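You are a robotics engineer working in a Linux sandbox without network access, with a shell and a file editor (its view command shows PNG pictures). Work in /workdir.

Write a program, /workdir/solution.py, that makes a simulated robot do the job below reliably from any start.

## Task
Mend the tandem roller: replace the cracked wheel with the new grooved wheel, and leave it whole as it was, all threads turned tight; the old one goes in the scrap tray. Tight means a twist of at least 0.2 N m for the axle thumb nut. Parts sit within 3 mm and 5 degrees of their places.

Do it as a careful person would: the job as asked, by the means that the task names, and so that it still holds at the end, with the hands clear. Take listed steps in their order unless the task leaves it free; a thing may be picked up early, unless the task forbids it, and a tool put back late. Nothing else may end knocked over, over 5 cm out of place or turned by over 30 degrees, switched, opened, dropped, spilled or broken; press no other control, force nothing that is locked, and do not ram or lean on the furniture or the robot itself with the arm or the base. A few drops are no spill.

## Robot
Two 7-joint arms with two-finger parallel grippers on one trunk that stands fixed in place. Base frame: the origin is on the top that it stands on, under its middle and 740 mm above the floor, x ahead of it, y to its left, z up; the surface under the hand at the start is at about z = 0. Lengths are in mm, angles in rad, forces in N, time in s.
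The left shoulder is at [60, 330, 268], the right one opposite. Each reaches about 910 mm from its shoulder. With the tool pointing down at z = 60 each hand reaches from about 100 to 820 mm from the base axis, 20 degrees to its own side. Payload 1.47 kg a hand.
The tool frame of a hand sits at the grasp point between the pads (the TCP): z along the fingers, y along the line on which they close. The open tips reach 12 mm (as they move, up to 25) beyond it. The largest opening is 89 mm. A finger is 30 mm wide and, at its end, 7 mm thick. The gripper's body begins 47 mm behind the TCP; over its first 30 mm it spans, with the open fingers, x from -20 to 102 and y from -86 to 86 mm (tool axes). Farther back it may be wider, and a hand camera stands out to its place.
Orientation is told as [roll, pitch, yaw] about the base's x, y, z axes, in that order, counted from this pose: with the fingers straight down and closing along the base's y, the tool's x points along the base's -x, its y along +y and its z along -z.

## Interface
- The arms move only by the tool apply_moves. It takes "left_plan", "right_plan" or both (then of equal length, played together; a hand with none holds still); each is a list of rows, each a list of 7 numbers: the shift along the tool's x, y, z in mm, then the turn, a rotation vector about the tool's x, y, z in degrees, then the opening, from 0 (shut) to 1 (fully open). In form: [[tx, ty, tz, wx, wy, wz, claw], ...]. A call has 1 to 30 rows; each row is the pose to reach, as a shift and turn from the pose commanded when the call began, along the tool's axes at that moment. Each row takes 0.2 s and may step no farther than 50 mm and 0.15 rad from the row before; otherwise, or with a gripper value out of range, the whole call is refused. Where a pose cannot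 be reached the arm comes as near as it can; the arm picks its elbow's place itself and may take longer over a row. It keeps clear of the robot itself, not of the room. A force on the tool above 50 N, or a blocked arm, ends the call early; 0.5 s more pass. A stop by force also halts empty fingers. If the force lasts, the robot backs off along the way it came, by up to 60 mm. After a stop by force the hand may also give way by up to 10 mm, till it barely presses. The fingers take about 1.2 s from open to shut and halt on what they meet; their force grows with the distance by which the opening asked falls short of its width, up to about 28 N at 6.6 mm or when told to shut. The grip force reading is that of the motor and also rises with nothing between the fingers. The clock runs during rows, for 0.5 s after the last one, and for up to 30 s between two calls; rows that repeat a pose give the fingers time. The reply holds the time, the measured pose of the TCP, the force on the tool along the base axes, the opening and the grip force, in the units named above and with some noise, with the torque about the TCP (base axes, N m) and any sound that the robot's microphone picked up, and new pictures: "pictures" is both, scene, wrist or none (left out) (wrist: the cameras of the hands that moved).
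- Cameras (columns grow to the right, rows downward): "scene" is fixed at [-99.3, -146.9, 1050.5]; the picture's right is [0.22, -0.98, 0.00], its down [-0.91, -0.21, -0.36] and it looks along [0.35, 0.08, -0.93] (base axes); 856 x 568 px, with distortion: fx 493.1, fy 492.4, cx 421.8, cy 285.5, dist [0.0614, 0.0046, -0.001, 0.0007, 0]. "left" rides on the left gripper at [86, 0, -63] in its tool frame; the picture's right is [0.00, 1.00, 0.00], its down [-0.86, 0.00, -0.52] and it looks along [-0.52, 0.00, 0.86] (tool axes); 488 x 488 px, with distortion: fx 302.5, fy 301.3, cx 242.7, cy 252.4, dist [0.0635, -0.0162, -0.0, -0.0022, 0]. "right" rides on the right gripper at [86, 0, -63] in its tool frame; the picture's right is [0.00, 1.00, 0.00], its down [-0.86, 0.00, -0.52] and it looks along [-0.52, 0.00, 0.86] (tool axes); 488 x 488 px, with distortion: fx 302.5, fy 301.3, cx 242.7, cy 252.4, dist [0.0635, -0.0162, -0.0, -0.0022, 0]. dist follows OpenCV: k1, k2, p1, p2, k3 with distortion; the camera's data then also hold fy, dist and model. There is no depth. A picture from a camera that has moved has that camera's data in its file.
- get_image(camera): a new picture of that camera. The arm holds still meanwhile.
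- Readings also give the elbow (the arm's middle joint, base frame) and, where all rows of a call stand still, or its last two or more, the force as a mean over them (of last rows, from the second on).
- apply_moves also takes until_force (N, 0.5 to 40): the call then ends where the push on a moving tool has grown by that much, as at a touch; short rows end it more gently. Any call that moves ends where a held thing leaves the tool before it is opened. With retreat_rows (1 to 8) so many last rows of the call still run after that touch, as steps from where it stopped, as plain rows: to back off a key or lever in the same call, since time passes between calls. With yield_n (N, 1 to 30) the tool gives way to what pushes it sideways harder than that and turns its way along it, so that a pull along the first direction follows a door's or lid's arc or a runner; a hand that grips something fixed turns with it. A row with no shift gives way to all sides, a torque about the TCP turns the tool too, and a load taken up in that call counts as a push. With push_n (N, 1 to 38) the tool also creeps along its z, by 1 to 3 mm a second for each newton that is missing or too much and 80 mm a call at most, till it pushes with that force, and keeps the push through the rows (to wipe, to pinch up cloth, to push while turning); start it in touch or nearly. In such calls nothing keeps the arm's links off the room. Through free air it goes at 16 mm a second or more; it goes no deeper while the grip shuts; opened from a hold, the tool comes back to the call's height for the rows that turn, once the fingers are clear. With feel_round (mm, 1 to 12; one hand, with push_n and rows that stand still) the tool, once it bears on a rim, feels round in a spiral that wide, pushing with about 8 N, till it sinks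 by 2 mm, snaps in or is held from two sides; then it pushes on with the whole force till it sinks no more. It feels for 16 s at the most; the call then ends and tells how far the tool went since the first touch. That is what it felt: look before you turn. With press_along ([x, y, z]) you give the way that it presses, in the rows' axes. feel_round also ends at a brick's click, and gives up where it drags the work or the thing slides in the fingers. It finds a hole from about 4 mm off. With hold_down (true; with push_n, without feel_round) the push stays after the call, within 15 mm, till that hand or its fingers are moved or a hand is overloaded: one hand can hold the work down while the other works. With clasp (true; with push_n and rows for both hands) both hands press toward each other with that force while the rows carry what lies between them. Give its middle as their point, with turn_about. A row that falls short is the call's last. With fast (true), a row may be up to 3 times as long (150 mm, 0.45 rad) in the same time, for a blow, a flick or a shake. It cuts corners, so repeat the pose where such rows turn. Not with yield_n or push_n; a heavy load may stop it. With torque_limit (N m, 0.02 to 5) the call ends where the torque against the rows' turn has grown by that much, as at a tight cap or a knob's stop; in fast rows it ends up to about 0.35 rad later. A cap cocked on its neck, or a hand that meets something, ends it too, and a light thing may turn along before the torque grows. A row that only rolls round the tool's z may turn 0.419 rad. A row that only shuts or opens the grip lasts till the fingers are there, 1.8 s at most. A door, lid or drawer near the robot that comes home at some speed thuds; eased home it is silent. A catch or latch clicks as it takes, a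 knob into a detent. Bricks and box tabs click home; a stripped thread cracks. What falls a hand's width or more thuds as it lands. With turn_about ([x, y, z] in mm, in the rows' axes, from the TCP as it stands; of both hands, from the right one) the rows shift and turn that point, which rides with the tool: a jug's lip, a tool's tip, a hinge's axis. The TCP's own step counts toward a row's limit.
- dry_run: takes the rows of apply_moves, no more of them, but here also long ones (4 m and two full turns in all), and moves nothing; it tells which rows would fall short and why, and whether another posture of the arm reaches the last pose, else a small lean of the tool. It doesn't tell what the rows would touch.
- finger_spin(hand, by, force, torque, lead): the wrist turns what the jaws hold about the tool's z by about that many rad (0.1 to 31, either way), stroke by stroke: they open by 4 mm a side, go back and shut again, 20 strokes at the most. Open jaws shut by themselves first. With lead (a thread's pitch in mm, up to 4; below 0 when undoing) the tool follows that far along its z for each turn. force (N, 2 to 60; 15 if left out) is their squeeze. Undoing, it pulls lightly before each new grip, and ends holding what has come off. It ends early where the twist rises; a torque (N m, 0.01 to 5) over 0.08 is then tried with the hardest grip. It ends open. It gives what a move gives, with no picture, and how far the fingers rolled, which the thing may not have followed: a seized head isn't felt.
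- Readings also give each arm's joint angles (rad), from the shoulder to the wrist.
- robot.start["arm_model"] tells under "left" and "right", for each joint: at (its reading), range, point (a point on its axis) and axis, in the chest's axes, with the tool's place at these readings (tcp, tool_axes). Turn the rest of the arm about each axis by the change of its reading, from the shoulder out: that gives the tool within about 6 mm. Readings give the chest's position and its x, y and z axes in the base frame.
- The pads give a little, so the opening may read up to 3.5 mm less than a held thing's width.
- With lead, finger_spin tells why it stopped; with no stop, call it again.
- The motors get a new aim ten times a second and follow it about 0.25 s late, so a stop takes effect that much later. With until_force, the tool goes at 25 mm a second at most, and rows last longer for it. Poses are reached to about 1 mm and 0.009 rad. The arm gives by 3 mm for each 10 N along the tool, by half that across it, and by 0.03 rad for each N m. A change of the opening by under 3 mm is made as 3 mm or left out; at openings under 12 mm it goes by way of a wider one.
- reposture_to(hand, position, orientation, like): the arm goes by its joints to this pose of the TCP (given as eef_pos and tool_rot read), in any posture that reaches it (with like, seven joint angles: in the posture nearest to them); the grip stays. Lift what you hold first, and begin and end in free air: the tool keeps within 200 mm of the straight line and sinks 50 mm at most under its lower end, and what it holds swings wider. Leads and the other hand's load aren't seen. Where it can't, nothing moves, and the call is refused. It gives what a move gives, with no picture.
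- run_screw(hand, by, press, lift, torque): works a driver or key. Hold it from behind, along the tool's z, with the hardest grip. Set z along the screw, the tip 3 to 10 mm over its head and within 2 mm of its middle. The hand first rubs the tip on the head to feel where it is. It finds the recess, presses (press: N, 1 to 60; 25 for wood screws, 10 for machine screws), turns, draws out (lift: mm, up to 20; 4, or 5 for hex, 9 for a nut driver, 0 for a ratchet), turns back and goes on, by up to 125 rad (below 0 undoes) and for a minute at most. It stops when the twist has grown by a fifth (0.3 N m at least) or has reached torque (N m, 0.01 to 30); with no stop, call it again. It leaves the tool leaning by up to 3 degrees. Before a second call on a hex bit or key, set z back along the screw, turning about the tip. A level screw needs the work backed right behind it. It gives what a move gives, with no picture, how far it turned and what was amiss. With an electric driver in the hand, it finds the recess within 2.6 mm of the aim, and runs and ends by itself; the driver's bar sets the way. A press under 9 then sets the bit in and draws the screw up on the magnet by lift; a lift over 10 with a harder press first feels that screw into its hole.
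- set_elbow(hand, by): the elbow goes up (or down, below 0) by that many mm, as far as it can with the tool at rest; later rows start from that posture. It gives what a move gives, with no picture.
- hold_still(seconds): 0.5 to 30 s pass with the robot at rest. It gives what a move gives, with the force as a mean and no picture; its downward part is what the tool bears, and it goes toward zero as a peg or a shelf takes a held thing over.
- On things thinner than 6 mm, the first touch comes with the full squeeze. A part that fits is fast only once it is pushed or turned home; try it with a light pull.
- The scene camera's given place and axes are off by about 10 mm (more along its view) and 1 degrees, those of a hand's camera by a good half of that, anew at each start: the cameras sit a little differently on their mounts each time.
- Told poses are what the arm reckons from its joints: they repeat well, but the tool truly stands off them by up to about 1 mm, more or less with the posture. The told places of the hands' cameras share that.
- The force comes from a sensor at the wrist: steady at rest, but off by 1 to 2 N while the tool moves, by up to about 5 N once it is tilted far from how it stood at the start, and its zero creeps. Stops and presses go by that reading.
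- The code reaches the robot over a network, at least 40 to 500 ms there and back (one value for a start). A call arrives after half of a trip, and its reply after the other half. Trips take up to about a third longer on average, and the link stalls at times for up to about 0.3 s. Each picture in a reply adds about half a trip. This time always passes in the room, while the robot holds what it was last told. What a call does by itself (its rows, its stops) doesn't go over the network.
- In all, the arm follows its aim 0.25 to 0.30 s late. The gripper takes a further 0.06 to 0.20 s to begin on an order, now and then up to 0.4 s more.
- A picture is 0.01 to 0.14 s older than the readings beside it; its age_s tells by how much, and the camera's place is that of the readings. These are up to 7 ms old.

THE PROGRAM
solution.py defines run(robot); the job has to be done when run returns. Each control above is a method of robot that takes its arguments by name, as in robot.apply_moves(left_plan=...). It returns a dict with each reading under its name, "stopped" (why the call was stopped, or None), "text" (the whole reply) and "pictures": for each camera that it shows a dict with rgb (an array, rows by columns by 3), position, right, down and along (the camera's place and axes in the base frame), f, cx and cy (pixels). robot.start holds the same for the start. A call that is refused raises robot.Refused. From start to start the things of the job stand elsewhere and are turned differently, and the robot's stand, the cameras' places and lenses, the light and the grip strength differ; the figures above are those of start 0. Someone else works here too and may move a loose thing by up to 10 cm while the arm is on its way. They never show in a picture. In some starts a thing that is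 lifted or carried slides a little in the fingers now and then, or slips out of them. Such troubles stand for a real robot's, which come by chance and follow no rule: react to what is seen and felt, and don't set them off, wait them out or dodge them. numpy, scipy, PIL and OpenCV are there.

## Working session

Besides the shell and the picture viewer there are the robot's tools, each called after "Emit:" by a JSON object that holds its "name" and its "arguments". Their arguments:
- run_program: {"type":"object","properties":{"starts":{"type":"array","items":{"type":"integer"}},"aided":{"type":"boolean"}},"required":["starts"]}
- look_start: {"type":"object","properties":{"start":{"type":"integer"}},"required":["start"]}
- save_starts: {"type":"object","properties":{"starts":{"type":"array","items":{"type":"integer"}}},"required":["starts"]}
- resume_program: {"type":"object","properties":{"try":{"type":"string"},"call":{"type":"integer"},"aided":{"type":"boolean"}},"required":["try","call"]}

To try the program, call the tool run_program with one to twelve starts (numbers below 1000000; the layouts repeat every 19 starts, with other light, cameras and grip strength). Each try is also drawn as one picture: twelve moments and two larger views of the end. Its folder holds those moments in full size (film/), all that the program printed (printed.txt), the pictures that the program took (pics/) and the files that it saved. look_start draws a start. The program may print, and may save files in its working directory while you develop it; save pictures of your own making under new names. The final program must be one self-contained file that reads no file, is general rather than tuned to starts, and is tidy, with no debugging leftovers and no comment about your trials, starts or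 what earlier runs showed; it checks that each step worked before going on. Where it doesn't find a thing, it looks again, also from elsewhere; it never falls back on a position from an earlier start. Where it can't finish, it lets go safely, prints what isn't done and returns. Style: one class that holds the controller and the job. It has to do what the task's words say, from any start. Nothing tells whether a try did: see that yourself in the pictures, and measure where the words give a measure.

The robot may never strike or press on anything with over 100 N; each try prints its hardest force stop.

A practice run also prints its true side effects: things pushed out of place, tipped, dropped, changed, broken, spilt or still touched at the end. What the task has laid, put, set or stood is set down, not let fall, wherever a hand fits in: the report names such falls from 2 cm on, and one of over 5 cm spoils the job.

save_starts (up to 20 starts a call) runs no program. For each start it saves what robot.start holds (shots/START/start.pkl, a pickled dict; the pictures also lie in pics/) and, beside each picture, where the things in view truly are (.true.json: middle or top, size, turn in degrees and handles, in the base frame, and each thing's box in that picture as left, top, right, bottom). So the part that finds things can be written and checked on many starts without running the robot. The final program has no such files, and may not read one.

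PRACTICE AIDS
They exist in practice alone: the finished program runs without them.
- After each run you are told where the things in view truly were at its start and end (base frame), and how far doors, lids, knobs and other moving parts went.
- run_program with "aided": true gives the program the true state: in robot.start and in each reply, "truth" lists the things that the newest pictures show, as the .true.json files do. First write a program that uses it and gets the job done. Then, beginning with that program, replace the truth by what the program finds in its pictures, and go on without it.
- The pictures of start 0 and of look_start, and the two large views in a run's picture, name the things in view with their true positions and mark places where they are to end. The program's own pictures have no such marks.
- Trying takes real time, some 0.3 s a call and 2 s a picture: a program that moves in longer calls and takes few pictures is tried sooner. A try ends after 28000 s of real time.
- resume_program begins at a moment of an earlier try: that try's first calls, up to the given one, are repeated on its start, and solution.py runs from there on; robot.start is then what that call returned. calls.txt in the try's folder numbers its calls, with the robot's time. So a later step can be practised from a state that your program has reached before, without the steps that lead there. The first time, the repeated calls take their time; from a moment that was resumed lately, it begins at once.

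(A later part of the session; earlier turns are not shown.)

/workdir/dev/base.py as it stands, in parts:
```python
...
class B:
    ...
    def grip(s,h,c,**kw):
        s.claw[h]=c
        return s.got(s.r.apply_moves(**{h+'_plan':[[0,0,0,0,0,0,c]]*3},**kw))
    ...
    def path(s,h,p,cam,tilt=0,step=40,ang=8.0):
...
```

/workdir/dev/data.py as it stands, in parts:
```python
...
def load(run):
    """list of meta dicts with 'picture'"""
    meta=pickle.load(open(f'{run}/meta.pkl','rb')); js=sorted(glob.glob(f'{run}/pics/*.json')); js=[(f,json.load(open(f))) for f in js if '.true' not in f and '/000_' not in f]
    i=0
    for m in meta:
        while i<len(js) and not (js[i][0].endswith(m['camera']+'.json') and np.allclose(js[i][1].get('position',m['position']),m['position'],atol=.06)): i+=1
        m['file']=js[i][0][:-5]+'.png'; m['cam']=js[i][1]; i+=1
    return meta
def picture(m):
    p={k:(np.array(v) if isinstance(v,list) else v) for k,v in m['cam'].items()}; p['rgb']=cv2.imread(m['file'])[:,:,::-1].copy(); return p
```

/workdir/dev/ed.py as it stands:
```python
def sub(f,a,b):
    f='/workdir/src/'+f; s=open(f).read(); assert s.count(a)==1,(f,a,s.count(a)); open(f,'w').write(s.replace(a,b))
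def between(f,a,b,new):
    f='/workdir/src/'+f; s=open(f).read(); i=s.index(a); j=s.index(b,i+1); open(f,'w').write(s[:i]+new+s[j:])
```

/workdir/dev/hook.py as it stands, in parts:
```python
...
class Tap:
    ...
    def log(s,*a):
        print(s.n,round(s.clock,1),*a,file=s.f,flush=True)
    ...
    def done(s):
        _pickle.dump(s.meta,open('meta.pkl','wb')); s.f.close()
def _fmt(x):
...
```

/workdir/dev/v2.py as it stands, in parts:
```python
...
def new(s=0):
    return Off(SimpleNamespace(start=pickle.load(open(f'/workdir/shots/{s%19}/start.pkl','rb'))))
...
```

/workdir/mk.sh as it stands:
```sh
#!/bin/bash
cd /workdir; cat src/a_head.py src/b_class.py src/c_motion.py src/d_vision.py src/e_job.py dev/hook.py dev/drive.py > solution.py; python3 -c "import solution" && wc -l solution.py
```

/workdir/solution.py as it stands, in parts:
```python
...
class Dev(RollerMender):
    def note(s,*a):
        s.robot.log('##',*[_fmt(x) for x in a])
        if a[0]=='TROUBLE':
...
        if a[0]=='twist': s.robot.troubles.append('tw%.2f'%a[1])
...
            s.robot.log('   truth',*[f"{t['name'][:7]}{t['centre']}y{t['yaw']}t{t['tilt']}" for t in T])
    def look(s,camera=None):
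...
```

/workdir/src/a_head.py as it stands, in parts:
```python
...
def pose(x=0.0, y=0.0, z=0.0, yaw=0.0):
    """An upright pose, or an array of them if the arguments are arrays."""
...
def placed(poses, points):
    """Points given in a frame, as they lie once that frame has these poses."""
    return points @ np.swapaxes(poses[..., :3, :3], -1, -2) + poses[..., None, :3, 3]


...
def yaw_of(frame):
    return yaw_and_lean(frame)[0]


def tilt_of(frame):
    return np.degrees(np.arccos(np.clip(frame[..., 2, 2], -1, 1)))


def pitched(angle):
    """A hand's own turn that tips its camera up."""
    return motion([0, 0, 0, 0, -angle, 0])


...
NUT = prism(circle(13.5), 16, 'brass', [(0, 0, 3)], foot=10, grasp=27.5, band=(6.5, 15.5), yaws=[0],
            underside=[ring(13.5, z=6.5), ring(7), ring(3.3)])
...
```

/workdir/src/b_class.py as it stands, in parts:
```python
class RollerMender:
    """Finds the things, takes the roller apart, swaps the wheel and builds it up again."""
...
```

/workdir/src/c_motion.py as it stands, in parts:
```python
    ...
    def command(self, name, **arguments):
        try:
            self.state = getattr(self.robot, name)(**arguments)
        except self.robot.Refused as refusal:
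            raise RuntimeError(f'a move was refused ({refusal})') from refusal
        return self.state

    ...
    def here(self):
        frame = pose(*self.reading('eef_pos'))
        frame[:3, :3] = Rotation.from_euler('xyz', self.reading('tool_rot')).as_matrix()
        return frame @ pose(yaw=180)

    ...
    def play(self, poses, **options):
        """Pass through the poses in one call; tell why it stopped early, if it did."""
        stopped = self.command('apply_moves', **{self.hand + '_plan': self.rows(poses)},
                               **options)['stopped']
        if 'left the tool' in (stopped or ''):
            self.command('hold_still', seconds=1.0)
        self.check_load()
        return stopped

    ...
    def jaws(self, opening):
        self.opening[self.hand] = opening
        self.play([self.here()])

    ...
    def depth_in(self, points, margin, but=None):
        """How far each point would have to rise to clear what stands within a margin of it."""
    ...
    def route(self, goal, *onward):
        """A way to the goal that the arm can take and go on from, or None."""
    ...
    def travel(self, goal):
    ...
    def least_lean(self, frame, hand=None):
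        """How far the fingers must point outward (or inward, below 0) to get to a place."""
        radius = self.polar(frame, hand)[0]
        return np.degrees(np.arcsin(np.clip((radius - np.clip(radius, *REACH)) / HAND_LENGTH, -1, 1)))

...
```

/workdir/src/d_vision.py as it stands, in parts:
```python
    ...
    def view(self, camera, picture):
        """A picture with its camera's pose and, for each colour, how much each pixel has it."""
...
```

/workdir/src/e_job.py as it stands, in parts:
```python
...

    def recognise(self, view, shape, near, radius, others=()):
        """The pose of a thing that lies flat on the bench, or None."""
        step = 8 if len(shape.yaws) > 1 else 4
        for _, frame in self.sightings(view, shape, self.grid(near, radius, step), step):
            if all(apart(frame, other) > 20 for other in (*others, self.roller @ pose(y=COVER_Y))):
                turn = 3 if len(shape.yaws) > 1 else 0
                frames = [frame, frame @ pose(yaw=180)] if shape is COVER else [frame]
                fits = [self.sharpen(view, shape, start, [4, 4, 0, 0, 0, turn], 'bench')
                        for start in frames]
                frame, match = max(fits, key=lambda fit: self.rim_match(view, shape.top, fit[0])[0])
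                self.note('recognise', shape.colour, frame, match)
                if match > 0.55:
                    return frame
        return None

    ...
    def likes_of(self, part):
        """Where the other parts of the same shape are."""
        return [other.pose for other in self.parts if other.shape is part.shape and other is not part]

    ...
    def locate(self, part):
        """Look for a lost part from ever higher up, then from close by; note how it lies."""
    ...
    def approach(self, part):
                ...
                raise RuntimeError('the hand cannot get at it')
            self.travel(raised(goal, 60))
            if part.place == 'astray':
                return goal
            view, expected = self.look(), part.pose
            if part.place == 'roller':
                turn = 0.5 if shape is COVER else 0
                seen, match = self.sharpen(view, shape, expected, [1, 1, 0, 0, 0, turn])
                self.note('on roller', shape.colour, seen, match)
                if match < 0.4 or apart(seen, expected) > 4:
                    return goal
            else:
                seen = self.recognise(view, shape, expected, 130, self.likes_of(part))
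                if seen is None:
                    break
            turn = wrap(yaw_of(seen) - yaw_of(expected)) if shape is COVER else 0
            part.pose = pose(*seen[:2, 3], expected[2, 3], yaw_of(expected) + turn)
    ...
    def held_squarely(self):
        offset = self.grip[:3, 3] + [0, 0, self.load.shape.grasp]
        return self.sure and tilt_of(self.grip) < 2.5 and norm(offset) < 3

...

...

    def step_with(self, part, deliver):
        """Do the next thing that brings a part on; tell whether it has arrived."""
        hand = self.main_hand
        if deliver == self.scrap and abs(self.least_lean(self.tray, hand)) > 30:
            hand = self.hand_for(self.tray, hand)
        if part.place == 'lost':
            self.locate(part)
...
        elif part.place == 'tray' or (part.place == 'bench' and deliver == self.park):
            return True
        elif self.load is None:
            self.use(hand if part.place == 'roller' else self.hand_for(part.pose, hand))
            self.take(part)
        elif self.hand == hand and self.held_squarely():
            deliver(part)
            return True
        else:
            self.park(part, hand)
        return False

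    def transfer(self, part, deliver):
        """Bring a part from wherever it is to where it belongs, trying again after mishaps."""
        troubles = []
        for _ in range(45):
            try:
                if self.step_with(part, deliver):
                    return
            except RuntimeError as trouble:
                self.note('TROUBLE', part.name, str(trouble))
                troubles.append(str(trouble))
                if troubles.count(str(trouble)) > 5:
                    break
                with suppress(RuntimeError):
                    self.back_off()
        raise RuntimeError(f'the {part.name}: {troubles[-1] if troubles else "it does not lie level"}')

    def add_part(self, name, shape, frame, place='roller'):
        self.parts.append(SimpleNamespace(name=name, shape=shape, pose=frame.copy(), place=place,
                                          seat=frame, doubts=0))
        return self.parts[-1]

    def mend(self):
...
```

```bash
cd /workdir && python3 - <<'E'
import sys; sys.path.insert(0,'dev')
from ed import *
sub('e_job.py','''        if part.place == 'lost':
            self.locate(part)
''','''        if part.place == 'lost':
            self.locate(part)
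            if deliver == self.park and self.lies_free(part):
                part.place = 'bench'
''')
sub('e_job.py','''    def step_with(''','''    def lies_free(self, part):
        return (part.place == 'astray' and part.pose[2, 3] == 0 and not self.least_lean(part.pose)
                and self.depth_in(placed(part.pose, part.shape.body), 40, part).max() <= 0)

    def step_with(''')
E
cat > dev/drive.py <<'E'
DROPS = {}
class Dev(RollerMender):
    def note(s,*a):
        s.robot.log('##',*[_fmt(x) for x in a])
        if a[0]=='TROUBLE':
            s.robot.troubles.append(f'{s.robot.n}:{a[1][:6]}:{a[2][:34]}')
        if a[0]=='twist': s.robot.troubles.append('tw%.2f'%a[1])
        if a[0] in('recognise','on roller','grip','hold','spot') and s.robot.start.get('truth'):
            p=a[2][:2,3] if a[0]=='spot' else s.here()[:2,3]; T=[t for t in s.robot.lasttruth if 'centre' in t and t['name'] not in('leaflet','tandem roller carriage') and norm(np.array(t['centre'][:2])-p)<45]
            s.robot.log('   truth',*[f"{t['name'][:7]}{t['centre']}y{t['yaw']}t{t['tilt']}" for t in T])
    def look(s,camera=None):
        v=RollerMender.look(s,camera)
        if s.load: s.robot.meta[-1]['grip']=s.grip.copy()
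        return v
    def spot(s,views,part,near,radius):
        s.robot.meta[-1]['spot']=dict(n=len(views),shape=part.shape.colour,near=near.copy(),radius=radius,others=s.likes_of(part),roller=s.roller,tray=s.tray)
        out=RollerMender.spot(s,views,part,near,radius); s.robot.meta[-1]['spot']['out']=out; return out
    def step_with(s,part,deliver):
        if not hasattr(part,'drops'): part.drops=DROPS.get(part.shape.colour,0); s.rng=getattr(s,'rng',np.random.default_rng(int(abs(s.tray[0,3])*1000)))
        if s.load is not None and s.hand==s.main_hand and s.held_squarely() and part.drops>0:
            part.drops-=1; r=s.rng; here=s.here()
            at=s.roller@pose(r.uniform(-70,70),r.choice([-22,8,38])+r.uniform(-14,14),60+part.shape.grasp)
            for turn in (0,30,-30,60,-60):
                goal=pose(*at[:3,3],yaw_of(here)+turn)@pitched(r.uniform(-10,10))
                if s.route(goal): break
            else: return False
            s.travel(goal); s.robot.log('## DROP',part.name,_fmt(inv(s.roller)@goal)); part.pose=s.here()@s.grip; s.load=None; part.place='lost'
            s.jaws(min(part.shape.width+30,88)); s.command('hold_still',seconds=1.0); s.robot.troubles.append('D'); return False
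        return RollerMender.step_with(s,part,deliver)
    def transfer(s,part,deliver):
        for k in range(4):
            try: return RollerMender.transfer(s,part,deliver)
            except RuntimeError as e:
                if not DROPS or 'lie level' not in str(e): raise
def run(robot):
    t=Tap(robot); t.troubles=[]; m=Dev(t); t.ctl=m
    try: m.mend(); print('DONE',end=' ')
    except Exception as e: t.log(_tb.format_exc()); print('FAIL',repr(e)[:200],end=' ')
    print(*t.troubles[:30]); t.done()
E
sed -i "s/^DROPS = .*/DROPS = {'brass':3,'dark':2,'orange':3,'brown':2,'white':2}/" dev/drive.py; ./mk.sh; python3 dev/lint.py
cat > dev/v7.py <<'E'
import sys; sys.path.insert(0,'/workdir/dev')
from v2 import *
# offline test of spot on start 8's tilted nut and 16's upside-down one
for run,calls,near in (('016_start8',(133,139,142),pose(560,120)),('016_start16',(199,205,209),pose(606,-110))):
    s=int(run.split('start')[1]); m=new(s); meta=load('runs/'+run); X=[x for x in meta if x['camera']!='scene' and calls[0]<=x['n']<=calls[-1]][:3]
    m.mount=X[0]['mount']; V=[m.view(x['camera'],picture(x)) for x in X]; p=m.add_part('n',NUT,near,'lost'); t0=time.time()
    f=m.spot(V,p,near,160); print([x['n'] for x in X],time.time()-t0, None if f is None else (np.round((f@pose(z=8))[:3,3],1),tilt_of(f)))
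E
python3 dev/v7.py
```

```text
1427 solution.py
unused methods []
unused globals []
  ## spot brass <576.5 92.4 4.6 y-81.3 l39.6> 1.64 864
[133, 139, 141] 1.3744871616363525 (array([575.8,  97.4,  10.8]), np.float64(39.601525058464524))
  ## spot brass <551.1 -145.0 0.2 y38.1 l6.3> 1.74 563
[199, 205, 209] 1.0420174598693848 (array([ 550.3, -145.2,    8.2]), np.float64(6.278711512340781))
```

```bash
cd /workdir && cat mk.sh && wc -l src/*.py dev/hook.py dev/drive.py && cat src/a_head.py
```

```text
#!/bin/bash
cd /workdir; cat src/a_head.py src/b_class.py src/c_motion.py src/d_vision.py src/e_job.py dev/hook.py dev/drive.py > solution.py; python3 -c "import solution" && wc -l solution.py
  185 src/a_head.py
   23 src/b_class.py
  232 src/c_motion.py
  228 src/d_vision.py
  675 src/e_job.py
   45 dev/hook.py
   39 dev/drive.py
 1427 total
"""Mend the tandem roller: swap its cracked wheel for the new one.

Lengths are in mm, angles in degrees, and poses are 4 x 4 matrices in the base frame.
A part's frame sits in the middle of its underside. The roller's frame sits on the bench
midway between its studs, with x along them and y toward its back wall. A hand's frame sits
at the TCP, with x toward its camera and z up the wrist.
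"""
import re
from contextlib import suppress
from types import SimpleNamespace

import cv2
import numpy as np
from numpy.linalg import inv, norm
from scipy.optimize import least_squares
from scipy.spatial.transform import Rotation

HANDS = ('left', 'right')
FLIP = np.diag([1.0, -1.0, -1.0, 1.0])      # between a hand's frame and its tool frame
FULL_OPENING = 88.9
WRIST_LIMIT = 146                           # roll either way from "camera away from the shoulder"
REACH = (180, 705)                          # of an upright hand, from its shoulder
HAND_LENGTH = 330                           # from the wrist joint to the TCP
PITCH_RANGE = (-28, 65)                     # how far a hand near the bench tips its camera up
OPEN_X = 330                                # this far ahead a hand turns clear of the robot

STUD_X = 39
STUD_TOP = 48.5
COVER_Y = 8                                 # the cover's middle lies behind the studs
THREAD_START = 43                           # height of a nut's underside where the thread takes
TRAY_FLOOR = 4
LEAD = 1.0                                  # of the threads, for each turn
TIGHT = 0.2                                 # N m
BENCH_TONE = np.float32([-0.25, 0.04, 4.85])    # logs of red / green, blue / green and green


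def pose(x=0.0, y=0.0, z=0.0, yaw=0.0):
    """An upright pose, or an array of them if the arguments are arrays."""
    x, y, z, yaw = np.broadcast_arrays(x, y, z, np.radians(yaw))
    out = np.zeros(x.shape + (4, 4))
    out[..., 0, 0] = out[..., 1, 1] = np.cos(yaw)
    out[..., 1, 0] = np.sin(yaw)
    out[..., 0, 1] = -np.sin(yaw)
    out[..., 2, 2] = out[..., 3, 3] = 1
    out[..., :3, 3] = np.stack([x, y, z], -1)
    return out


def motion(steps):
    """Poses from rows of three shifts and a rotation vector."""
    steps = np.asarray(steps, float)
    out = pose(steps[..., 0], steps[..., 1], steps[..., 2])
    out[..., :3, :3] = Rotation.from_rotvec(steps[..., 3:], degrees=True).as_matrix()
    return out


def steps_of(poses):
    """Rows of three shifts and a rotation vector from poses."""
    turns = Rotation.from_matrix(poses[..., :3, :3]).as_rotvec(degrees=True)
    return np.concatenate([poses[..., :3, 3], turns], -1)


def placed(poses, points):
    """Points given in a frame, as they lie once that frame has these poses."""
    return points @ np.swapaxes(poses[..., :3, :3], -1, -2) + poses[..., None, :3, 3]


def raised(frame, by):
    return pose(z=by) @ frame


def apart(one, other):
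    """The level distance between poses."""
    return norm(one[..., :2, 3] - other[..., :2, 3], axis=-1)


def wrap(angle):
    return (angle + 180) % 360 - 180


def yaw_and_lean(frame):
    """Split an orientation into a turn about the vertical and the lean that follows it."""
    axis = np.cross([0, 0, 1], frame[:3, 2])
    lean = axis / max(norm(axis), 1e-9) * np.degrees(np.arctan2(norm(axis), frame[2, 2]))
    upright = motion([0, 0, 0, *-lean]) @ frame
    return np.degrees(np.arctan2(upright[1, 0], upright[0, 0])), lean


def yaw_of(frame):
    return yaw_and_lean(frame)[0]


def tilt_of(frame):
    return np.degrees(np.arccos(np.clip(frame[..., 2, 2], -1, 1)))


def pitched(angle):
    """A hand's own turn that tips its camera up."""
    return motion([0, 0, 0, 0, -angle, 0])


def levelling(up):
    """The pitch that turns a direction in the hand's frame straight up."""
    return wrap(np.degrees(np.arctan2(up[..., 0], up[..., 2])) - 45) + 45


def tip_depth(opening):
    """How far the fingers reach beyond the TCP."""
    return np.interp(opening, (27, 49, 62, 75, 89), (25, 22.4, 20, 17, 12))


def leaning(frame, lean):
    """The pose tipped about its own origin by a rotation vector in base axes."""
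    return motion([*frame[:3, 3], *lean]) @ pose(*-frame[:3, 3]) @ frame


def ramp(values, zero, one):
    return np.clip((values - zero) / (one - zero), 0, 1)


def circle(radius, count=32):
    """Points round a level circle and their outward normals."""
    angles = np.linspace(0, 2 * np.pi, count, endpoint=False)
    normals = np.stack([np.cos(angles), np.sin(angles), 0 * angles], 1)
    return radius * normals, normals


def ring(radius, x=0.0, y=0.0, z=0.0):
    points, normals = circle(radius, 24)
    return points + [x, y, z], normals


def rectangle(length, width, count=10):
    """Points round a level rectangle and their outward normals."""
    along = np.linspace(-0.9, 0.9, count)
    sides = [((x, y, 0), (x - y * t, y + x * t, 0))
             for x, y in ((1, 0), (0, 1), (-1, 0), (0, -1)) for t in along]
    normals, points = np.array(sides).transpose(1, 0, 2)
    return points * [length / 2, width / 2, 0], normals


def prism(outline, height, colour, bores=(), foot=0, underside=None, **more):
    """An upright shape: its lower and upper outline, its body and the rims on its two faces."""
    points, normals = outline
    up = np.array([0, 0, height])
    rims = [outline] + [ring(radius, x, y) for x, y, radius in bores]
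    lower, upper = (np.hstack(face) for face in (underside or rims, rims))
    return SimpleNamespace(points=np.vstack([points + [0, 0, foot], points + up]),
                           normals=np.vstack([normals, normals]),
                           body=np.vstack([lower[0], points + up]),
                           top=(upper[0] + up, upper[1]), underside=lower,
                           height=height, width=2 * points[:, 1].max(), colour=colour, **more)


def sheet(length, width, slope):
    """A sheet that leans back from its foot, as a shape without thickness."""
    points, normals = rectangle(length, width, 14)
    tip = motion([0, 0, 0, slope, 0, 0])
    return SimpleNamespace(points=np.tile(placed(tip, points + [0, width / 2, 0]), (2, 1)),
                           normals=np.tile(placed(tip, normals), (2, 1)), colour='white')


# grasp: height of the TCP over a part's underside; band: the heights that the pads can hold;
# yaws: the turns that make a difference
WHEEL_BORES = [(0, 0, 11), (0, 0, 5)]
NUT = prism(circle(13.5), 16, 'brass', [(0, 0, 3)], foot=10, grasp=27.5, band=(6.5, 15.5), yaws=[0],
            underside=[ring(13.5, z=6.5), ring(7), ring(3.3)])
SPACER = prism(circle(11), 9, 'orange', [(0, 0, 5.2)], grasp=26.5, band=(0, 9), yaws=[0])
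NEW_WHEEL = prism(circle(24), 14, 'white', WHEEL_BORES, grasp=24.5, band=(0, 14), yaws=[0])
OLD_WHEEL = prism(circle(24), 14, 'brown', WHEEL_BORES, grasp=24.5, band=(0, 14), yaws=[0])
COVER = prism(rectangle(160, 46), 8.5, 'dark', [(x, -COVER_Y, 3.3) for x in (-STUD_X, STUD_X)],
              grasp=24.2, band=(0, 8.5), yaws=range(0, 180, 6))
TRAY = prism(rectangle(130, 100), 30, 'red', yaws=range(0, 180, 10))
LEAFLET = sheet(420, 297, 63)
WHEEL_Z, SPACER_Z, COVER_Z, NUT_Z = 6, 20, 29, 37

# Solids as x, y, half length, half width, height, corner radius and steepness from the front
CARRIAGE_SOLIDS = [(0, COVER_Y, 80, 23, WHEEL_Z, 0, 99), (0, 29, 80, 2, COVER_Z, 0, 99),
                   *[(x, 0, 4, 4, STUD_TOP, 4, 99) for x in (-STUD_X, STUD_X)],
                   *[(x, y, 15, 11.5, 13, 0, 99) for x in (-80.5, 80.5) for y in (-20, 37)]]
TRAY_SOLIDS = [(0, 0, 65, 50, TRAY_FLOOR - 2, 0, 99),
               *[(x, 0, 3, 50, 30, 0, 99) for x in (-62.5, 62.5)],
               *[(0, y, 65, 3, 30, 0, 99) for y in (-47.5, 47.5)]]
LEAFLET_SOLIDS = [(0, 97, 212, 97, 267, 0, 2)]
```

```bash
cd /workdir && cat src/b_class.py src/c_motion.py
```

```text
class RollerMender:
    """Finds the things, takes the roller apart, swaps the wheel and builds it up again."""

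    def __init__(self, robot):
        self.robot = robot
        self.state = robot.start
        self.shoulder = {hand: np.add(robot.start['arm_model'][hand]['point'][0],
                                      robot.start['chest position'])[:2] for hand in HANDS}
        self.columns = [np.zeros(2), *self.shoulder.values()]       # the trunk and the arms' feet
        self.opening = dict.fromkeys(HANDS, FULL_OPENING)
        self.hand = self.main_hand = HANDS[0]
        self.load = self.grip = None        # the part in the hand, and its pose there
        self.grip_width = 0
        self.sure = True                    # whether that pose can be trusted
        self.mount = {}                     # how a camera sits off its told pose
        self.bench_tone = {}
        self.random = np.random.default_rng(0)
        self.roller = self.leaflet = self.tray = None
        self.overview = []
        self.parts = []
        self.taken = []                     # places on the bench that turned out not to be free

    # ------------------------------------------------------------------ arm and gripper

    def command(self, name, **arguments):
        try:
            self.state = getattr(self.robot, name)(**arguments)
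        except self.robot.Refused as refusal:
            raise RuntimeError(f'a move was refused ({refusal})') from refusal
        return self.state

    def reading(self, name):
        return np.array(self.state[f'{self.hand}_{name}'], float)

    def here(self):
        frame = pose(*self.reading('eef_pos'))
        frame[:3, :3] = Rotation.from_euler('xyz', self.reading('tool_rot')).as_matrix()
        return frame @ pose(yaw=180)

    def polar(self, frame, hand=None):
        """Distance and bearing of a place from the shoulder."""
        x, y = frame[:2, 3] - self.shoulder[hand or self.hand]
        return np.hypot(x, y), np.degrees(np.arctan2(y, x))

    def roll_at(self, frame):
        return wrap(yaw_of(frame) - self.polar(frame)[1])

    def rows(self, poses):
        steps = steps_of(FLIP @ inv(self.here()) @ np.array(poses) @ FLIP)
        for last, turn in zip(steps[:, 3:], steps[1:, 3:]):
            if norm(turn - last) > 180:         # count on past half a turn
                turn *= 1 - 360 / norm(turn)
        return [[*step, self.opening[self.hand] / FULL_OPENING] for step in steps.tolist()]

    def play(self, poses, **options):
        """Pass through the poses in one call; tell why it stopped early, if it did."""
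        stopped = self.command('apply_moves', **{self.hand + '_plan': self.rows(poses)},
                               **options)['stopped']
        if 'left the tool' in (stopped or ''):
            self.command('hold_still', seconds=1.0)
        self.check_load()
        return stopped

    def check_load(self):
        if self.load and self.reading('width') < 0.6 * self.grip_width:
            part, self.load = self.load, None
            part.pose, part.place = self.here() @ self.grip, 'lost'
            raise RuntimeError('it left the fingers')

    def follow(self, poses):
        """Pass through the poses in free air and come to rest at the last one."""
        for first in range(0, len(poses), 29):
            leg = [self.here(), *poses[first:first + 29]]
            stopped = self.play(leg[1:] + leg[-1:])
            misses = norm(steps_of(inv(self.here()) @ np.array(leg)) * [1, 1, 1, 2, 2, 2], axis=1)
            if stopped or misses[-1] > 8:
                back = leg[:max(np.argmin(misses), 1)][::-1]
                self.play([*self.line(back[0]), *back[1:5]])
                raise RuntimeError(f'the arm did not get through ({stopped or "out of reach"})')

    def line(self, goal, step=25.0):
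        start = self.here()
        whole = steps_of(inv(start) @ goal)
        count = int(np.ceil(max(norm(whole[:3]) / step, norm(whole[3:]) / 7, 1)))
        return start @ motion(np.outer(np.arange(1, count + 1) / count, whole))

    def settle(self, goal):
        """Go to a pose nearby as exactly as the arm can."""
        for _ in range(4):
            miss = steps_of(inv(self.here()) @ goal)
            if norm(miss[:2]) < 0.55 and abs(miss[2]) < 0.8 and norm(miss[3:]) < 0.7:
                break
            small = np.abs(miss) < 1.6
            self.follow(self.line(self.here() @ motion(np.where(small, 0.55, 1) * miss)))

    def feel(self, goal, force, step=2.0):
        """Go slowly in a straight line; tell whether something stopped the hand."""
        poses = self.line(goal, step)
        return any(self.play(poses[first:first + 30], until_force=force)
                   for first in range(0, len(poses), 30))

    def roll(self, angle, climb=0.0, step=23.5, **options):
        """Turn the hand about its own axis; tell whether the turn was stopped."""
        count = int(np.ceil(abs(angle) / step + 1e-6))
        share = np.append(np.arange(1, count + 1) / count, 1)
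        return self.play(self.here() @ pose(z=climb * share, yaw=angle * share), **options)

    def jaws(self, opening):
        self.opening[self.hand] = opening
        self.play([self.here()])

    def first_short(self, poses):
        """The index of the first pose that the arm could not reach, or None."""
        text = self.robot.dry_run(**{self.hand + '_plan': self.rows(poses)})['text']
        short = re.search(r'fall short: rows? (\d+)', text)
        return int(short.group(1)) - 1 if short else None

    def home(self):
        """The pose in which the upper arm stands upright, high over everything."""
        x, y = self.shoulder[self.hand]
        return pose(x + 412, y, 509, 0)

    def take_posture(self, twist=0.0):
        """At home, bring the elbow to the top; a twist swings the shoulder's housing aside."""
        self.command('reposture_to', hand=self.hand, position=self.home()[:3, 3].tolist(),
                     orientation=[0.0, 0.0, np.pi], like=[twist, 0.0, -twist, 1.2, 0.0, 1.9, 0.0])

    def get_ready(self):
        """Rise, unwind the wrist and go home."""
        self.follow(self.line(raised(self.here(), 480 - self.here()[2, 3]), step=40))
        self.roll(np.degrees(self.reading('joint angles')[6]) * (-1 if self.hand == 'left' else 1))
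        self.travel(self.home())
        self.take_posture()

    def use(self, hand):
        """Put the working arm away and work with this one."""
        if hand != self.hand:
            self.travel(self.home())
            self.take_posture(twist=np.pi / 2)
            self.hand = hand
            self.take_posture()

    # ------------------------------------------------------------------ room to move

    def hull(self, opening):
        """Points that outline the hand and what it holds, in the hand's frame."""
        points = [(x, side * (opening / 2 + out), up - tip_depth(opening))
                  for x in range(-15, 16, 5) for side in (-1, 1) for out, up in (
                      (0, 0), (3.5, 0), (7, 0), (7, 9), (10, 17), (10, 28), (18, 40), (28, 55))]
        points += [(x, y, z) for z in (47, 90, 130) for x, y in (
            (-25, -70), (25, -70), (-25, 70), (25, 70), (-35, 0), (65, -35), (65, 35),
            (102, -30), (102, 0), (102, 30))]
        for radius, z in ((55, 170), (55, 220), (80, 270), (115, HAND_LENGTH)):
            points += list(circle(radius, 8)[0] + [0, 0, z])
        if self.load:
            points += list(placed(self.grip, self.load.shape.body[::2]))
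        return np.array(points, float)

    def solids(self, but=None):
        """What stands about, as pairs of a frame and the solids in it."""
        fixed = [(self.leaflet, LEAFLET_SOLIDS), (self.tray, TRAY_SOLIDS)]
        places = ['bench', 'tray']
        if but is None or but.place != 'roller':
            fixed.append((self.roller, CARRIAGE_SOLIDS))
            places.append('roller')
        for part in self.parts:
            if part.place in places and part is not but:
                length, width = np.abs(part.shape.points[:, :2]).max(0)
                fixed.append((part.pose, [(0, 0, length, width, part.pose[2, 3] + part.shape.height,
                                           0 if part.shape is COVER else width, 99)]))
        return [(frame, solids) for frame, solids in fixed if frame is not None]

    def depth_in(self, points, margin, but=None):
        """How far each point would have to rise to clear what stands within a margin of it."""
        depth = np.full(points.shape[:-1], -np.inf)
        for frame, solids in self.solids(but):
            x, y = np.moveaxis((points[..., :2] - frame[:2, 3]) @ frame[:2, :2], -1, 0)
            for at_x, at_y, length, width, height, corner, steepness in solids:
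                off = np.hypot(np.maximum(np.abs(x - at_x) - length + corner, 0),
                               np.maximum(np.abs(y - at_y) - width + corner, 0)) - corner
                top = np.minimum(height, steepness * (y - at_y + width + margin))
                depth = np.where(off < margin, np.maximum(depth, top - points[..., 2]), depth)
        return depth

    def overlap(self, poses, opening, margin, but=None):
        """How far the hand at each pose would have to rise to keep a margin from everything."""
        return self.depth_in(placed(np.array(poses), self.hull(opening)), margin, but).max(-1)

    def clearance(self, poses, opening, but=None):
        """The widest of a few margins that the hand keeps at each pose, or 0."""
        return np.max([margin * (self.overlap(poses, opening, margin, but) <= 0)
                       for margin in (25, 14, 8, 4, 1)], 0)

    def swing(self, start, goal):
        """Poses that swing round the shoulder from the start to the goal, as low as is safe."""
        ends = []
        for frame in (start, goal):
            ends.append([*self.polar(frame), frame[2, 3], self.roll_at(frame),
                         *yaw_and_lean(frame)[1]])
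        change = np.subtract(ends[1], ends[0])
        change[1] = wrap(change[1])
        length = np.hypot(change[0], np.radians(change[1]) * max(ends[0][0], ends[1][0]))
        turn = np.hypot(change[1] + change[3], norm(change[4:]))
        count = int(np.ceil(max(np.hypot(length, change[2]) / 32, turn / 7.5, 1)))
        poses = []
        for share in np.linspace(0, 1, count + 1):
            radius, bearing, z, roll, *lean = ends[0] + share * change
            frame = pose(*self.shoulder[self.hand], z, bearing) @ pose(radius, yaw=roll)
            poses.append(leaning(frame, lean))
        lift = np.maximum(self.overlap(poses, self.opening[self.hand], 24) + 9, 0)
        spacing = np.abs(np.subtract.outer(range(count + 1), range(count + 1)))
        lift = (lift - 12 * np.maximum(spacing - 1, 0)).max(1).clip(0)
        up = np.linspace(0, lift[0], int(lift[0] / 25) + 2)[1:]
        down = np.linspace(lift[-1], 0, int(lift[-1] / 25) + 2)
        return ([raised(start, by) for by in up if by > 0]
                + [raised(frame, by) for frame, by in zip(poses[1:], lift[1:])]
                + [raised(goal, by) for by in down if lift[-1] > 0])

    def route(self, goal, *onward):
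        """A way to the goal that the arm can take and go on from, or None."""
        if abs(self.roll_at(goal)) > WRIST_LIMIT:
            return None
        start = self.here()
        turn = self.roll_at(goal) - self.roll_at(start)
        hub = pose(OPEN_X, np.mean([start[1, 3], goal[1, 3]]), max(start[2, 3], goal[2, 3], 110))
        hub = hub @ pose(yaw=self.polar(hub)[1] + self.roll_at(start))
        for stops in ([], [hub, hub @ pose(yaw=turn)]):
            stops = [start, *stops, goal]
            poses = [frame for ends in zip(stops, stops[1:]) for frame in self.swing(*ends)]
            tried = poses[::-(1 + len(poses) // 27)][::-1]
            if self.first_short(tried + list(onward)) is None:
                return poses
        return None

    def travel(self, goal):
        poses = self.route(goal)
        if poses is None:
            raise RuntimeError('the arm finds no way there')
        self.follow(poses)
        elbow = inv(pose(*self.shoulder[self.hand], 0, self.polar(goal)[1])) @ pose(*self.reading('elbow'))
        if abs(elbow[1, 3]) > 70:
            self.command('set_elbow', hand=self.hand, by=200)
            self.check_load()

    def least_lean(self, frame, hand=None):
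        """How far the fingers must point outward (or inward, below 0) to get to a place."""
        radius = self.polar(frame, hand)[0]
        return np.degrees(np.arcsin(np.clip((radius - np.clip(radius, *REACH)) / HAND_LENGTH, -1, 1)))

    def outward(self, frame, angle):
        """The pose tipped so that the fingers point away from the shoulder."""
        bearing = np.radians(self.polar(frame)[1])
        return leaning(frame, angle * np.array([np.sin(bearing), -np.cos(bearing), 0]))
```

```bash
cd /workdir && cat src/d_vision.py
```

```text
    # ------------------------------------------------------------------ pictures

    def look(self, camera=None):
        camera = camera or self.hand
        return self.view(camera, self.robot.get_image(camera=camera)['pictures'][camera])

    def view(self, camera, picture):
        """A picture with its camera's pose and, for each colour, how much each pixel has it."""
        told = np.eye(4)
        told[:3] = np.column_stack([picture[key] for key in ('right', 'down', 'along', 'position')])
        logs = np.log(cv2.GaussianBlur(picture['rgb'].astype(np.float32), (0, 0), 0.7) + 6)
        tones = np.dstack([logs[..., 0] - logs[..., 1], logs[..., 2] - logs[..., 1], logs[..., 1]])
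        red, blue, light = cv2.split(tones)
        bluish = (blue - red > 0.15) & (blue > -0.12) & (red < -0.08) & (light > 3.8)
        if bluish.mean() > 0.03:
            self.bench_tone[camera] = np.median(tones[bluish], 0)
        glare = ramp(logs[..., :2].min(-1), np.log(240), np.log(254)) * ramp(blue, -0.04, -0.1)
        red, blue, light = cv2.split(tones - self.bench_tone.get(camera, BENCH_TONE))
        warm = ramp(red, 0.09, 0.17)
        neutral = warm * ramp(red, 0.47, 0.39) * ramp(blue, -0.5, -0.38)
        glint = np.maximum(glare, ramp(light, 0.25, 0.45) * warm * ramp(blue, -0.2, -0.35))
        layers = dict(
            bench=(1 - warm) * ramp(red, -0.25, -0.17) * ramp(blue, -0.25, -0.15)
            * ramp(light, -1.4, -1.1),
            white=neutral * ramp(light, -0.7, -0.4),
            dark=neutral * ramp(light, 0.1, -0.2),
            brass=np.maximum(glint, ramp(blue, -0.55, -0.8) * ramp(red, 0.22, 0.3)
                             * ramp(red, 0.8, 0.65)),
            brown=ramp(red, 0.34, 0.46) * ramp(red, 0.95, 0.8) * ramp(blue, -0.95, -0.8)
            * ramp(light, 0.2, -0.1),
            orange=ramp(red, 0.5, 0.72) * ramp(blue, -0.25, -0.42),
            red=ramp(red, 0.55, 0.85) * ramp(blue, -0.7, -0.5),
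            logs=logs)
        return SimpleNamespace(camera=camera, told=told, layers=layers, dist=picture['dist'],
                               focal=(picture['f'], picture['fy']),
                               centre=(picture['cx'], picture['cy']))

    def project(self, view, points, mount=None):
        """The pixels of points; those far outside of the view land outside of the picture."""
        mount = self.mount.get(view.camera, np.eye(4)) if mount is None else mount
        camera = view.told @ mount
        x, y, z = np.moveaxis((points - camera[:3, 3]) @ camera[:3, :3], -1, 0)
        z = np.maximum(z, 1e-3)
        x, y = np.clip(x / z, -1.3, 1.3), np.clip(y / z, -1.3, 1.3)
        k1, k2, p1, p2, k3 = view.dist
        rr = x * x + y * y
        stretch = 1 + rr * (k1 + rr * (k2 + rr * k3)) + 2 * (p1 * y + p2 * x)
        return np.stack([x * stretch + p2 * rr, y * stretch + p1 * rr], -1) * view.focal + view.centre

    @staticmethod
    def read(layer, pixels):
        """A layer's values at rows of pixels; 0 outside of the picture."""
        pixels = pixels.astype(np.float32)
        return np.concatenate([cv2.remap(layer, pixels[first:first + 30000], None, cv2.INTER_LINEAR)
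                               for first in range(0, len(pixels), 30000)])

    def sample(self, view, layer, poses, points):
        """A layer's values at the points for each of the poses."""
        return self.read(view.layers[layer],
                         self.project(view, placed(poses.reshape(-1, 4, 4), points)))

    def outline_match(self, view, shape, poses, margin, ground=None):
        """The share of the silhouette that has the shape's colour inside and the ground outside."""
        def values_at(layer, shift):
            values = self.sample(view, layer, poses, shape.points + shift * shape.normals)
            return values.reshape(len(values), 2, -1)
        outside = values_at(ground, margin) if ground else 1 - values_at(shape.colour, margin)
        return (values_at(shape.colour, -margin).min(1) * outside.max(1)).mean(1)

    def rim_match(self, view, face, poses):
        """How sharply the picture changes across the rims of a face."""
        inner, outer = (self.sample(view, 'logs', poses, face[0] + shift * face[1])
                        for shift in (-0.5, 0.5))
        change = norm(inner - outer, axis=-1)
        return (change / (change + 0.6)).mean(1)

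    def body_match(self, view, shape, poses, margin):
        """How well the silhouette of a shape stands out, whichever way up it lies."""
        pixels = self.project(view, placed(poses, shape.body[::2]))
        farthest = (pixels @ circle(1, 16)[0][:, :2].T).argmax(1)
        corners = np.take_along_axis(pixels, farthest[..., None], 1)
        sides = np.roll(corners, -1, 1) - corners
        lengths = norm(sides, axis=-1) + 1e-6
        scale = view.focal[0] / norm(poses[:, :3, 3] - view.told[:3, 3], axis=1)
        outward = sides[..., ::-1] * [1, -1] * (margin * scale[:, None] / lengths)[..., None]
        layer = view.layers[shape.colour] + 0.5 * (1 - view.layers['bench'])
        steps = [self.read(layer, corners + share * sides - outward)
                 - self.read(layer, corners + share * sides + outward) for share in (0.17, 0.5, 0.83)]
        return (np.mean(steps, 0) * lengths).sum(1) / lengths.sum(1)

    def face_match(self, view, shape, poses):
        """How well the rims show on the face that is turned to the camera."""
        ray = view.told[:3, 3] - poses[:, :3, 3]
        facing = (ray * poses[:, :3, 2]).sum(1) / norm(ray, axis=1)
        return sum(ramp(side * facing, 0.1, 0.3) * (self.rim_match(view, face, poses) - 0.25)
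                   for side, face in ((1, shape.top), (-1, shape.underside)))

    def roller_match(self, view, poses, margin):
        """Two nuts on a dark cover, with bench all round."""
        nuts = [self.outline_match(view, NUT, poses @ pose(x, 0, NUT_Z), margin)
                for x in (-STUD_X, STUD_X)]
        cover = self.outline_match(view, COVER, poses @ pose(0, COVER_Y, COVER_Z), margin, 'bench')
        around = self.sample(view, 'bench', poses, rectangle(230, 130)[0]).mean(1)
        return (nuts[0] * nuts[1] * cover * around) ** 0.25

    def refine(self, match, start, spread, rounds=6, count=200):
        """Draw poses ever closer round the best ones; give the result and how well it matches."""
        middle, cover = np.zeros(6), np.diag(np.square(spread)).astype(float)
        for _ in range(rounds):
            steps = self.random.multivariate_normal(middle, cover, count)
            best = steps[np.argsort(match(start @ motion(steps)))[-count // 8:]]
            middle, cover = best.mean(0), 0.85 * np.cov(best.T) + 0.15 * cover
        frame = start @ motion(middle)
        return frame, float(match(frame[None])[0])

    def sharpen(self, view, shape, start, spread, ground=None):
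        """Fit an upright shape that lies near a pose: by its silhouette, then by its rims."""
        def match(poses, margins, weight):
            return (sum(self.outline_match(view, shape, poses, margin, ground) for margin in margins)
                    + weight * self.rim_match(view, shape.top, poses))
        frame, _ = self.refine(lambda poses: match(poses, (4.5, 2), 1.5), start, spread)
        frame, _ = self.refine(lambda poses: match(poses, (1.2,), 5), frame,
                               np.minimum(spread, [0.8, 0.8, 0.8, 2, 2, 0.5]))
        return frame, float(match(frame[None], (5 if shape is TRAY else 3,), 0)[0])

    def fit_any_way_up(self, views, shape, middles):
        """The best match of a shape with its middle near one of these places, and its pose."""
        to_foot = pose(z=-np.mean(shape.band))

        def coarse(poses, margin=4):
            return np.mean([self.body_match(view, shape, poses @ to_foot, margin) for view in views], 0)

        def fine(poses):
            sunk = np.maximum(-1 - placed(poses @ to_foot, shape.body[::4])[..., 2].min(1), 0)
            faces = np.mean([self.face_match(view, shape, poses @ to_foot) for view in views], 0)
            return (coarse(poses, 1.2) + coarse(poses, 3)) / 2 + 2 * faces - 0.1 * sunk
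        if shape is COVER:
            few = pose(yaw=np.arange(0, 180, 12))
            many = [pose(yaw=yaw) @ motion([0, 0, 0, roll, pitch, 0]) for yaw in range(0, 360, 6)
                    for roll in (-30, 0, 30) for pitch in (-14, 0, 14)]
        else:
            few = [pose(), *(pose(yaw=[0, 45, 90, 135]) @ pitched(90))]
            many = [pose(), pitched(180), *(pose(yaw=yaw) @ pitched(tilt) for yaw in range(0, 360, 20)
                                            for tilt in (20, 41, 65, 90, 120, 150))]
        poses = (middles[:, None] @ np.array(few)).reshape(-1, 4, 4)
        matches = np.concatenate([coarse(poses[first:first + 2000])
                                  for first in range(0, len(poses), 2000)])
        fits = []
        for _ in range(2):
            best = poses[np.argmax(matches)]
            matches[apart(poses, best) < 0.6 * shape.width] = -1
            best, _ = self.refine(coarse, best, [3, 3, 3, 8, 8, 3], 4, 100)
            turned = pose(*best[:3, 3]) @ np.array(many)
            values = fine(turned)
            for _ in range(5):
                start = turned[np.argmax(values)]
                values[norm(turned[:, :3, :3] - start[:3, :3], axis=(1, 2)) < 0.8] = -9
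                fits.append(self.refine(fine, start, [1.5, 1.5, 1.5, 8, 8, 2], 6, 100))
        frame, _ = max(fits, key=lambda fit: fit[1])
        frame, match = self.refine(fine, frame, [0.7, 0.7, 0.7, 4, 4, 1])
        return match, frame @ to_foot

    def grid(self, centre, radius, step, z=0.0):
        x, y = np.mgrid[-radius:radius + 1:step, -radius:radius + 1:step].reshape(2, -1)
        near = np.hypot(x, y) <= radius
        return pose(centre[0, 3] + x[near], centre[1, 3] + y[near], z)

    def sightings(self, view, shape, places, margin, ground='bench', count=4):
        """The few best matches of a shape at these places, well apart, as (match, pose)."""
        inside = shape.points[len(shape.points) // 2:] * [0.7, 0.3, 1]
        places = places[self.sample(view, shape.colour, places, inside[::8]).mean(1) > 0.25]
        poses = (places[:, None] @ pose(yaw=list(shape.yaws))).reshape(-1, 4, 4)
        found = []
        matches = self.outline_match(view, shape, poses, margin, ground) if len(poses) else []
        while len(found) < count and np.max(matches, initial=0) > 0.15:
            best = np.argmax(matches)
            found.append((float(matches[best]), poses[best]))
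            matches[apart(poses, poses[best]) < 0.8 * shape.width] = 0
        return found

    def roller_sightings(self, view, places):
        found = []
        for _, nut in self.sightings(view, NUT, raised(places, NUT_Z), 4, None, count=12):
            poses = raised(nut, -NUT_Z) @ pose(yaw=np.arange(0, 360, 4)) @ pose(STUD_X)
            poses = np.concatenate([poses, poses @ pose(yaw=180)])
            matches = self.roller_match(view, poses, 4)
            if matches.max() > 0.3:
                found.append(self.refine(lambda tried: self.roller_match(view, tried, 3),
                                         poses[np.argmax(matches)], [2, 2, 0, 0, 0, 2], 3, 80)[::-1])
        return found

    @staticmethod
    def agreed(sightings):
        """Places sorted by how strongly the views agree on them, from a list for each view."""
        left = [found for in_view in sightings for found in in_view]

        def support(frame):
            return sum(max([match ** 3 for match, other in in_view if apart(frame, other) < 35],
                           default=0) for in_view in sightings)
        places = []
        for _, frame in sorted(left, key=lambda found: -support(found[1]) - found[0]):
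            if all(apart(frame, other) > 45 for other in places):
                places.append(frame)
        return places

    def find_leaflet(self, views):
        """The leaflet's easel, as the pose of the middle of its foot, or None."""
        def match(poses, margin):
            total = 0
            for view in views:
                inner, outer = (self.sample(view, 'white', poses, edge[::2, :][:28])
                                for edge in (LEAFLET.points - margin * LEAFLET.normals,
                                             LEAFLET.points + margin * LEAFLET.normals))
                front = self.sample(view, 'bench', poses, foot - [0, margin, 0])
                back = self.sample(view, 'white', poses, foot + [0, 0.45 * margin, 0.9 * margin])
                total = total + (inner - outer).mean(1) + (front * back).mean(1)
            return total
        foot = np.outer(np.linspace(-190, 190, 8), [1, 0, 0])
        places = self.grid(self.roller, 520, 30)
        poses = (places[:, None] @ pose(yaw=np.arange(0, 360, 15))).reshape(-1, 4, 4)
        poses = poses[(inv(poses) @ self.roller)[:, 1, 3] < 0]
        fits = [self.refine(lambda tried: match(tried, 22) + match(tried, 8), poses[index],
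                            [20, 15, 0, 0, 0, 6], 6, 120)
                for index in np.argsort(match(poses, 25))[-3:]]
        frame, value = max(fits, key=lambda fit: fit[1])
        self.note('leaflet', frame, value)
        return frame if value > 1 else None
```

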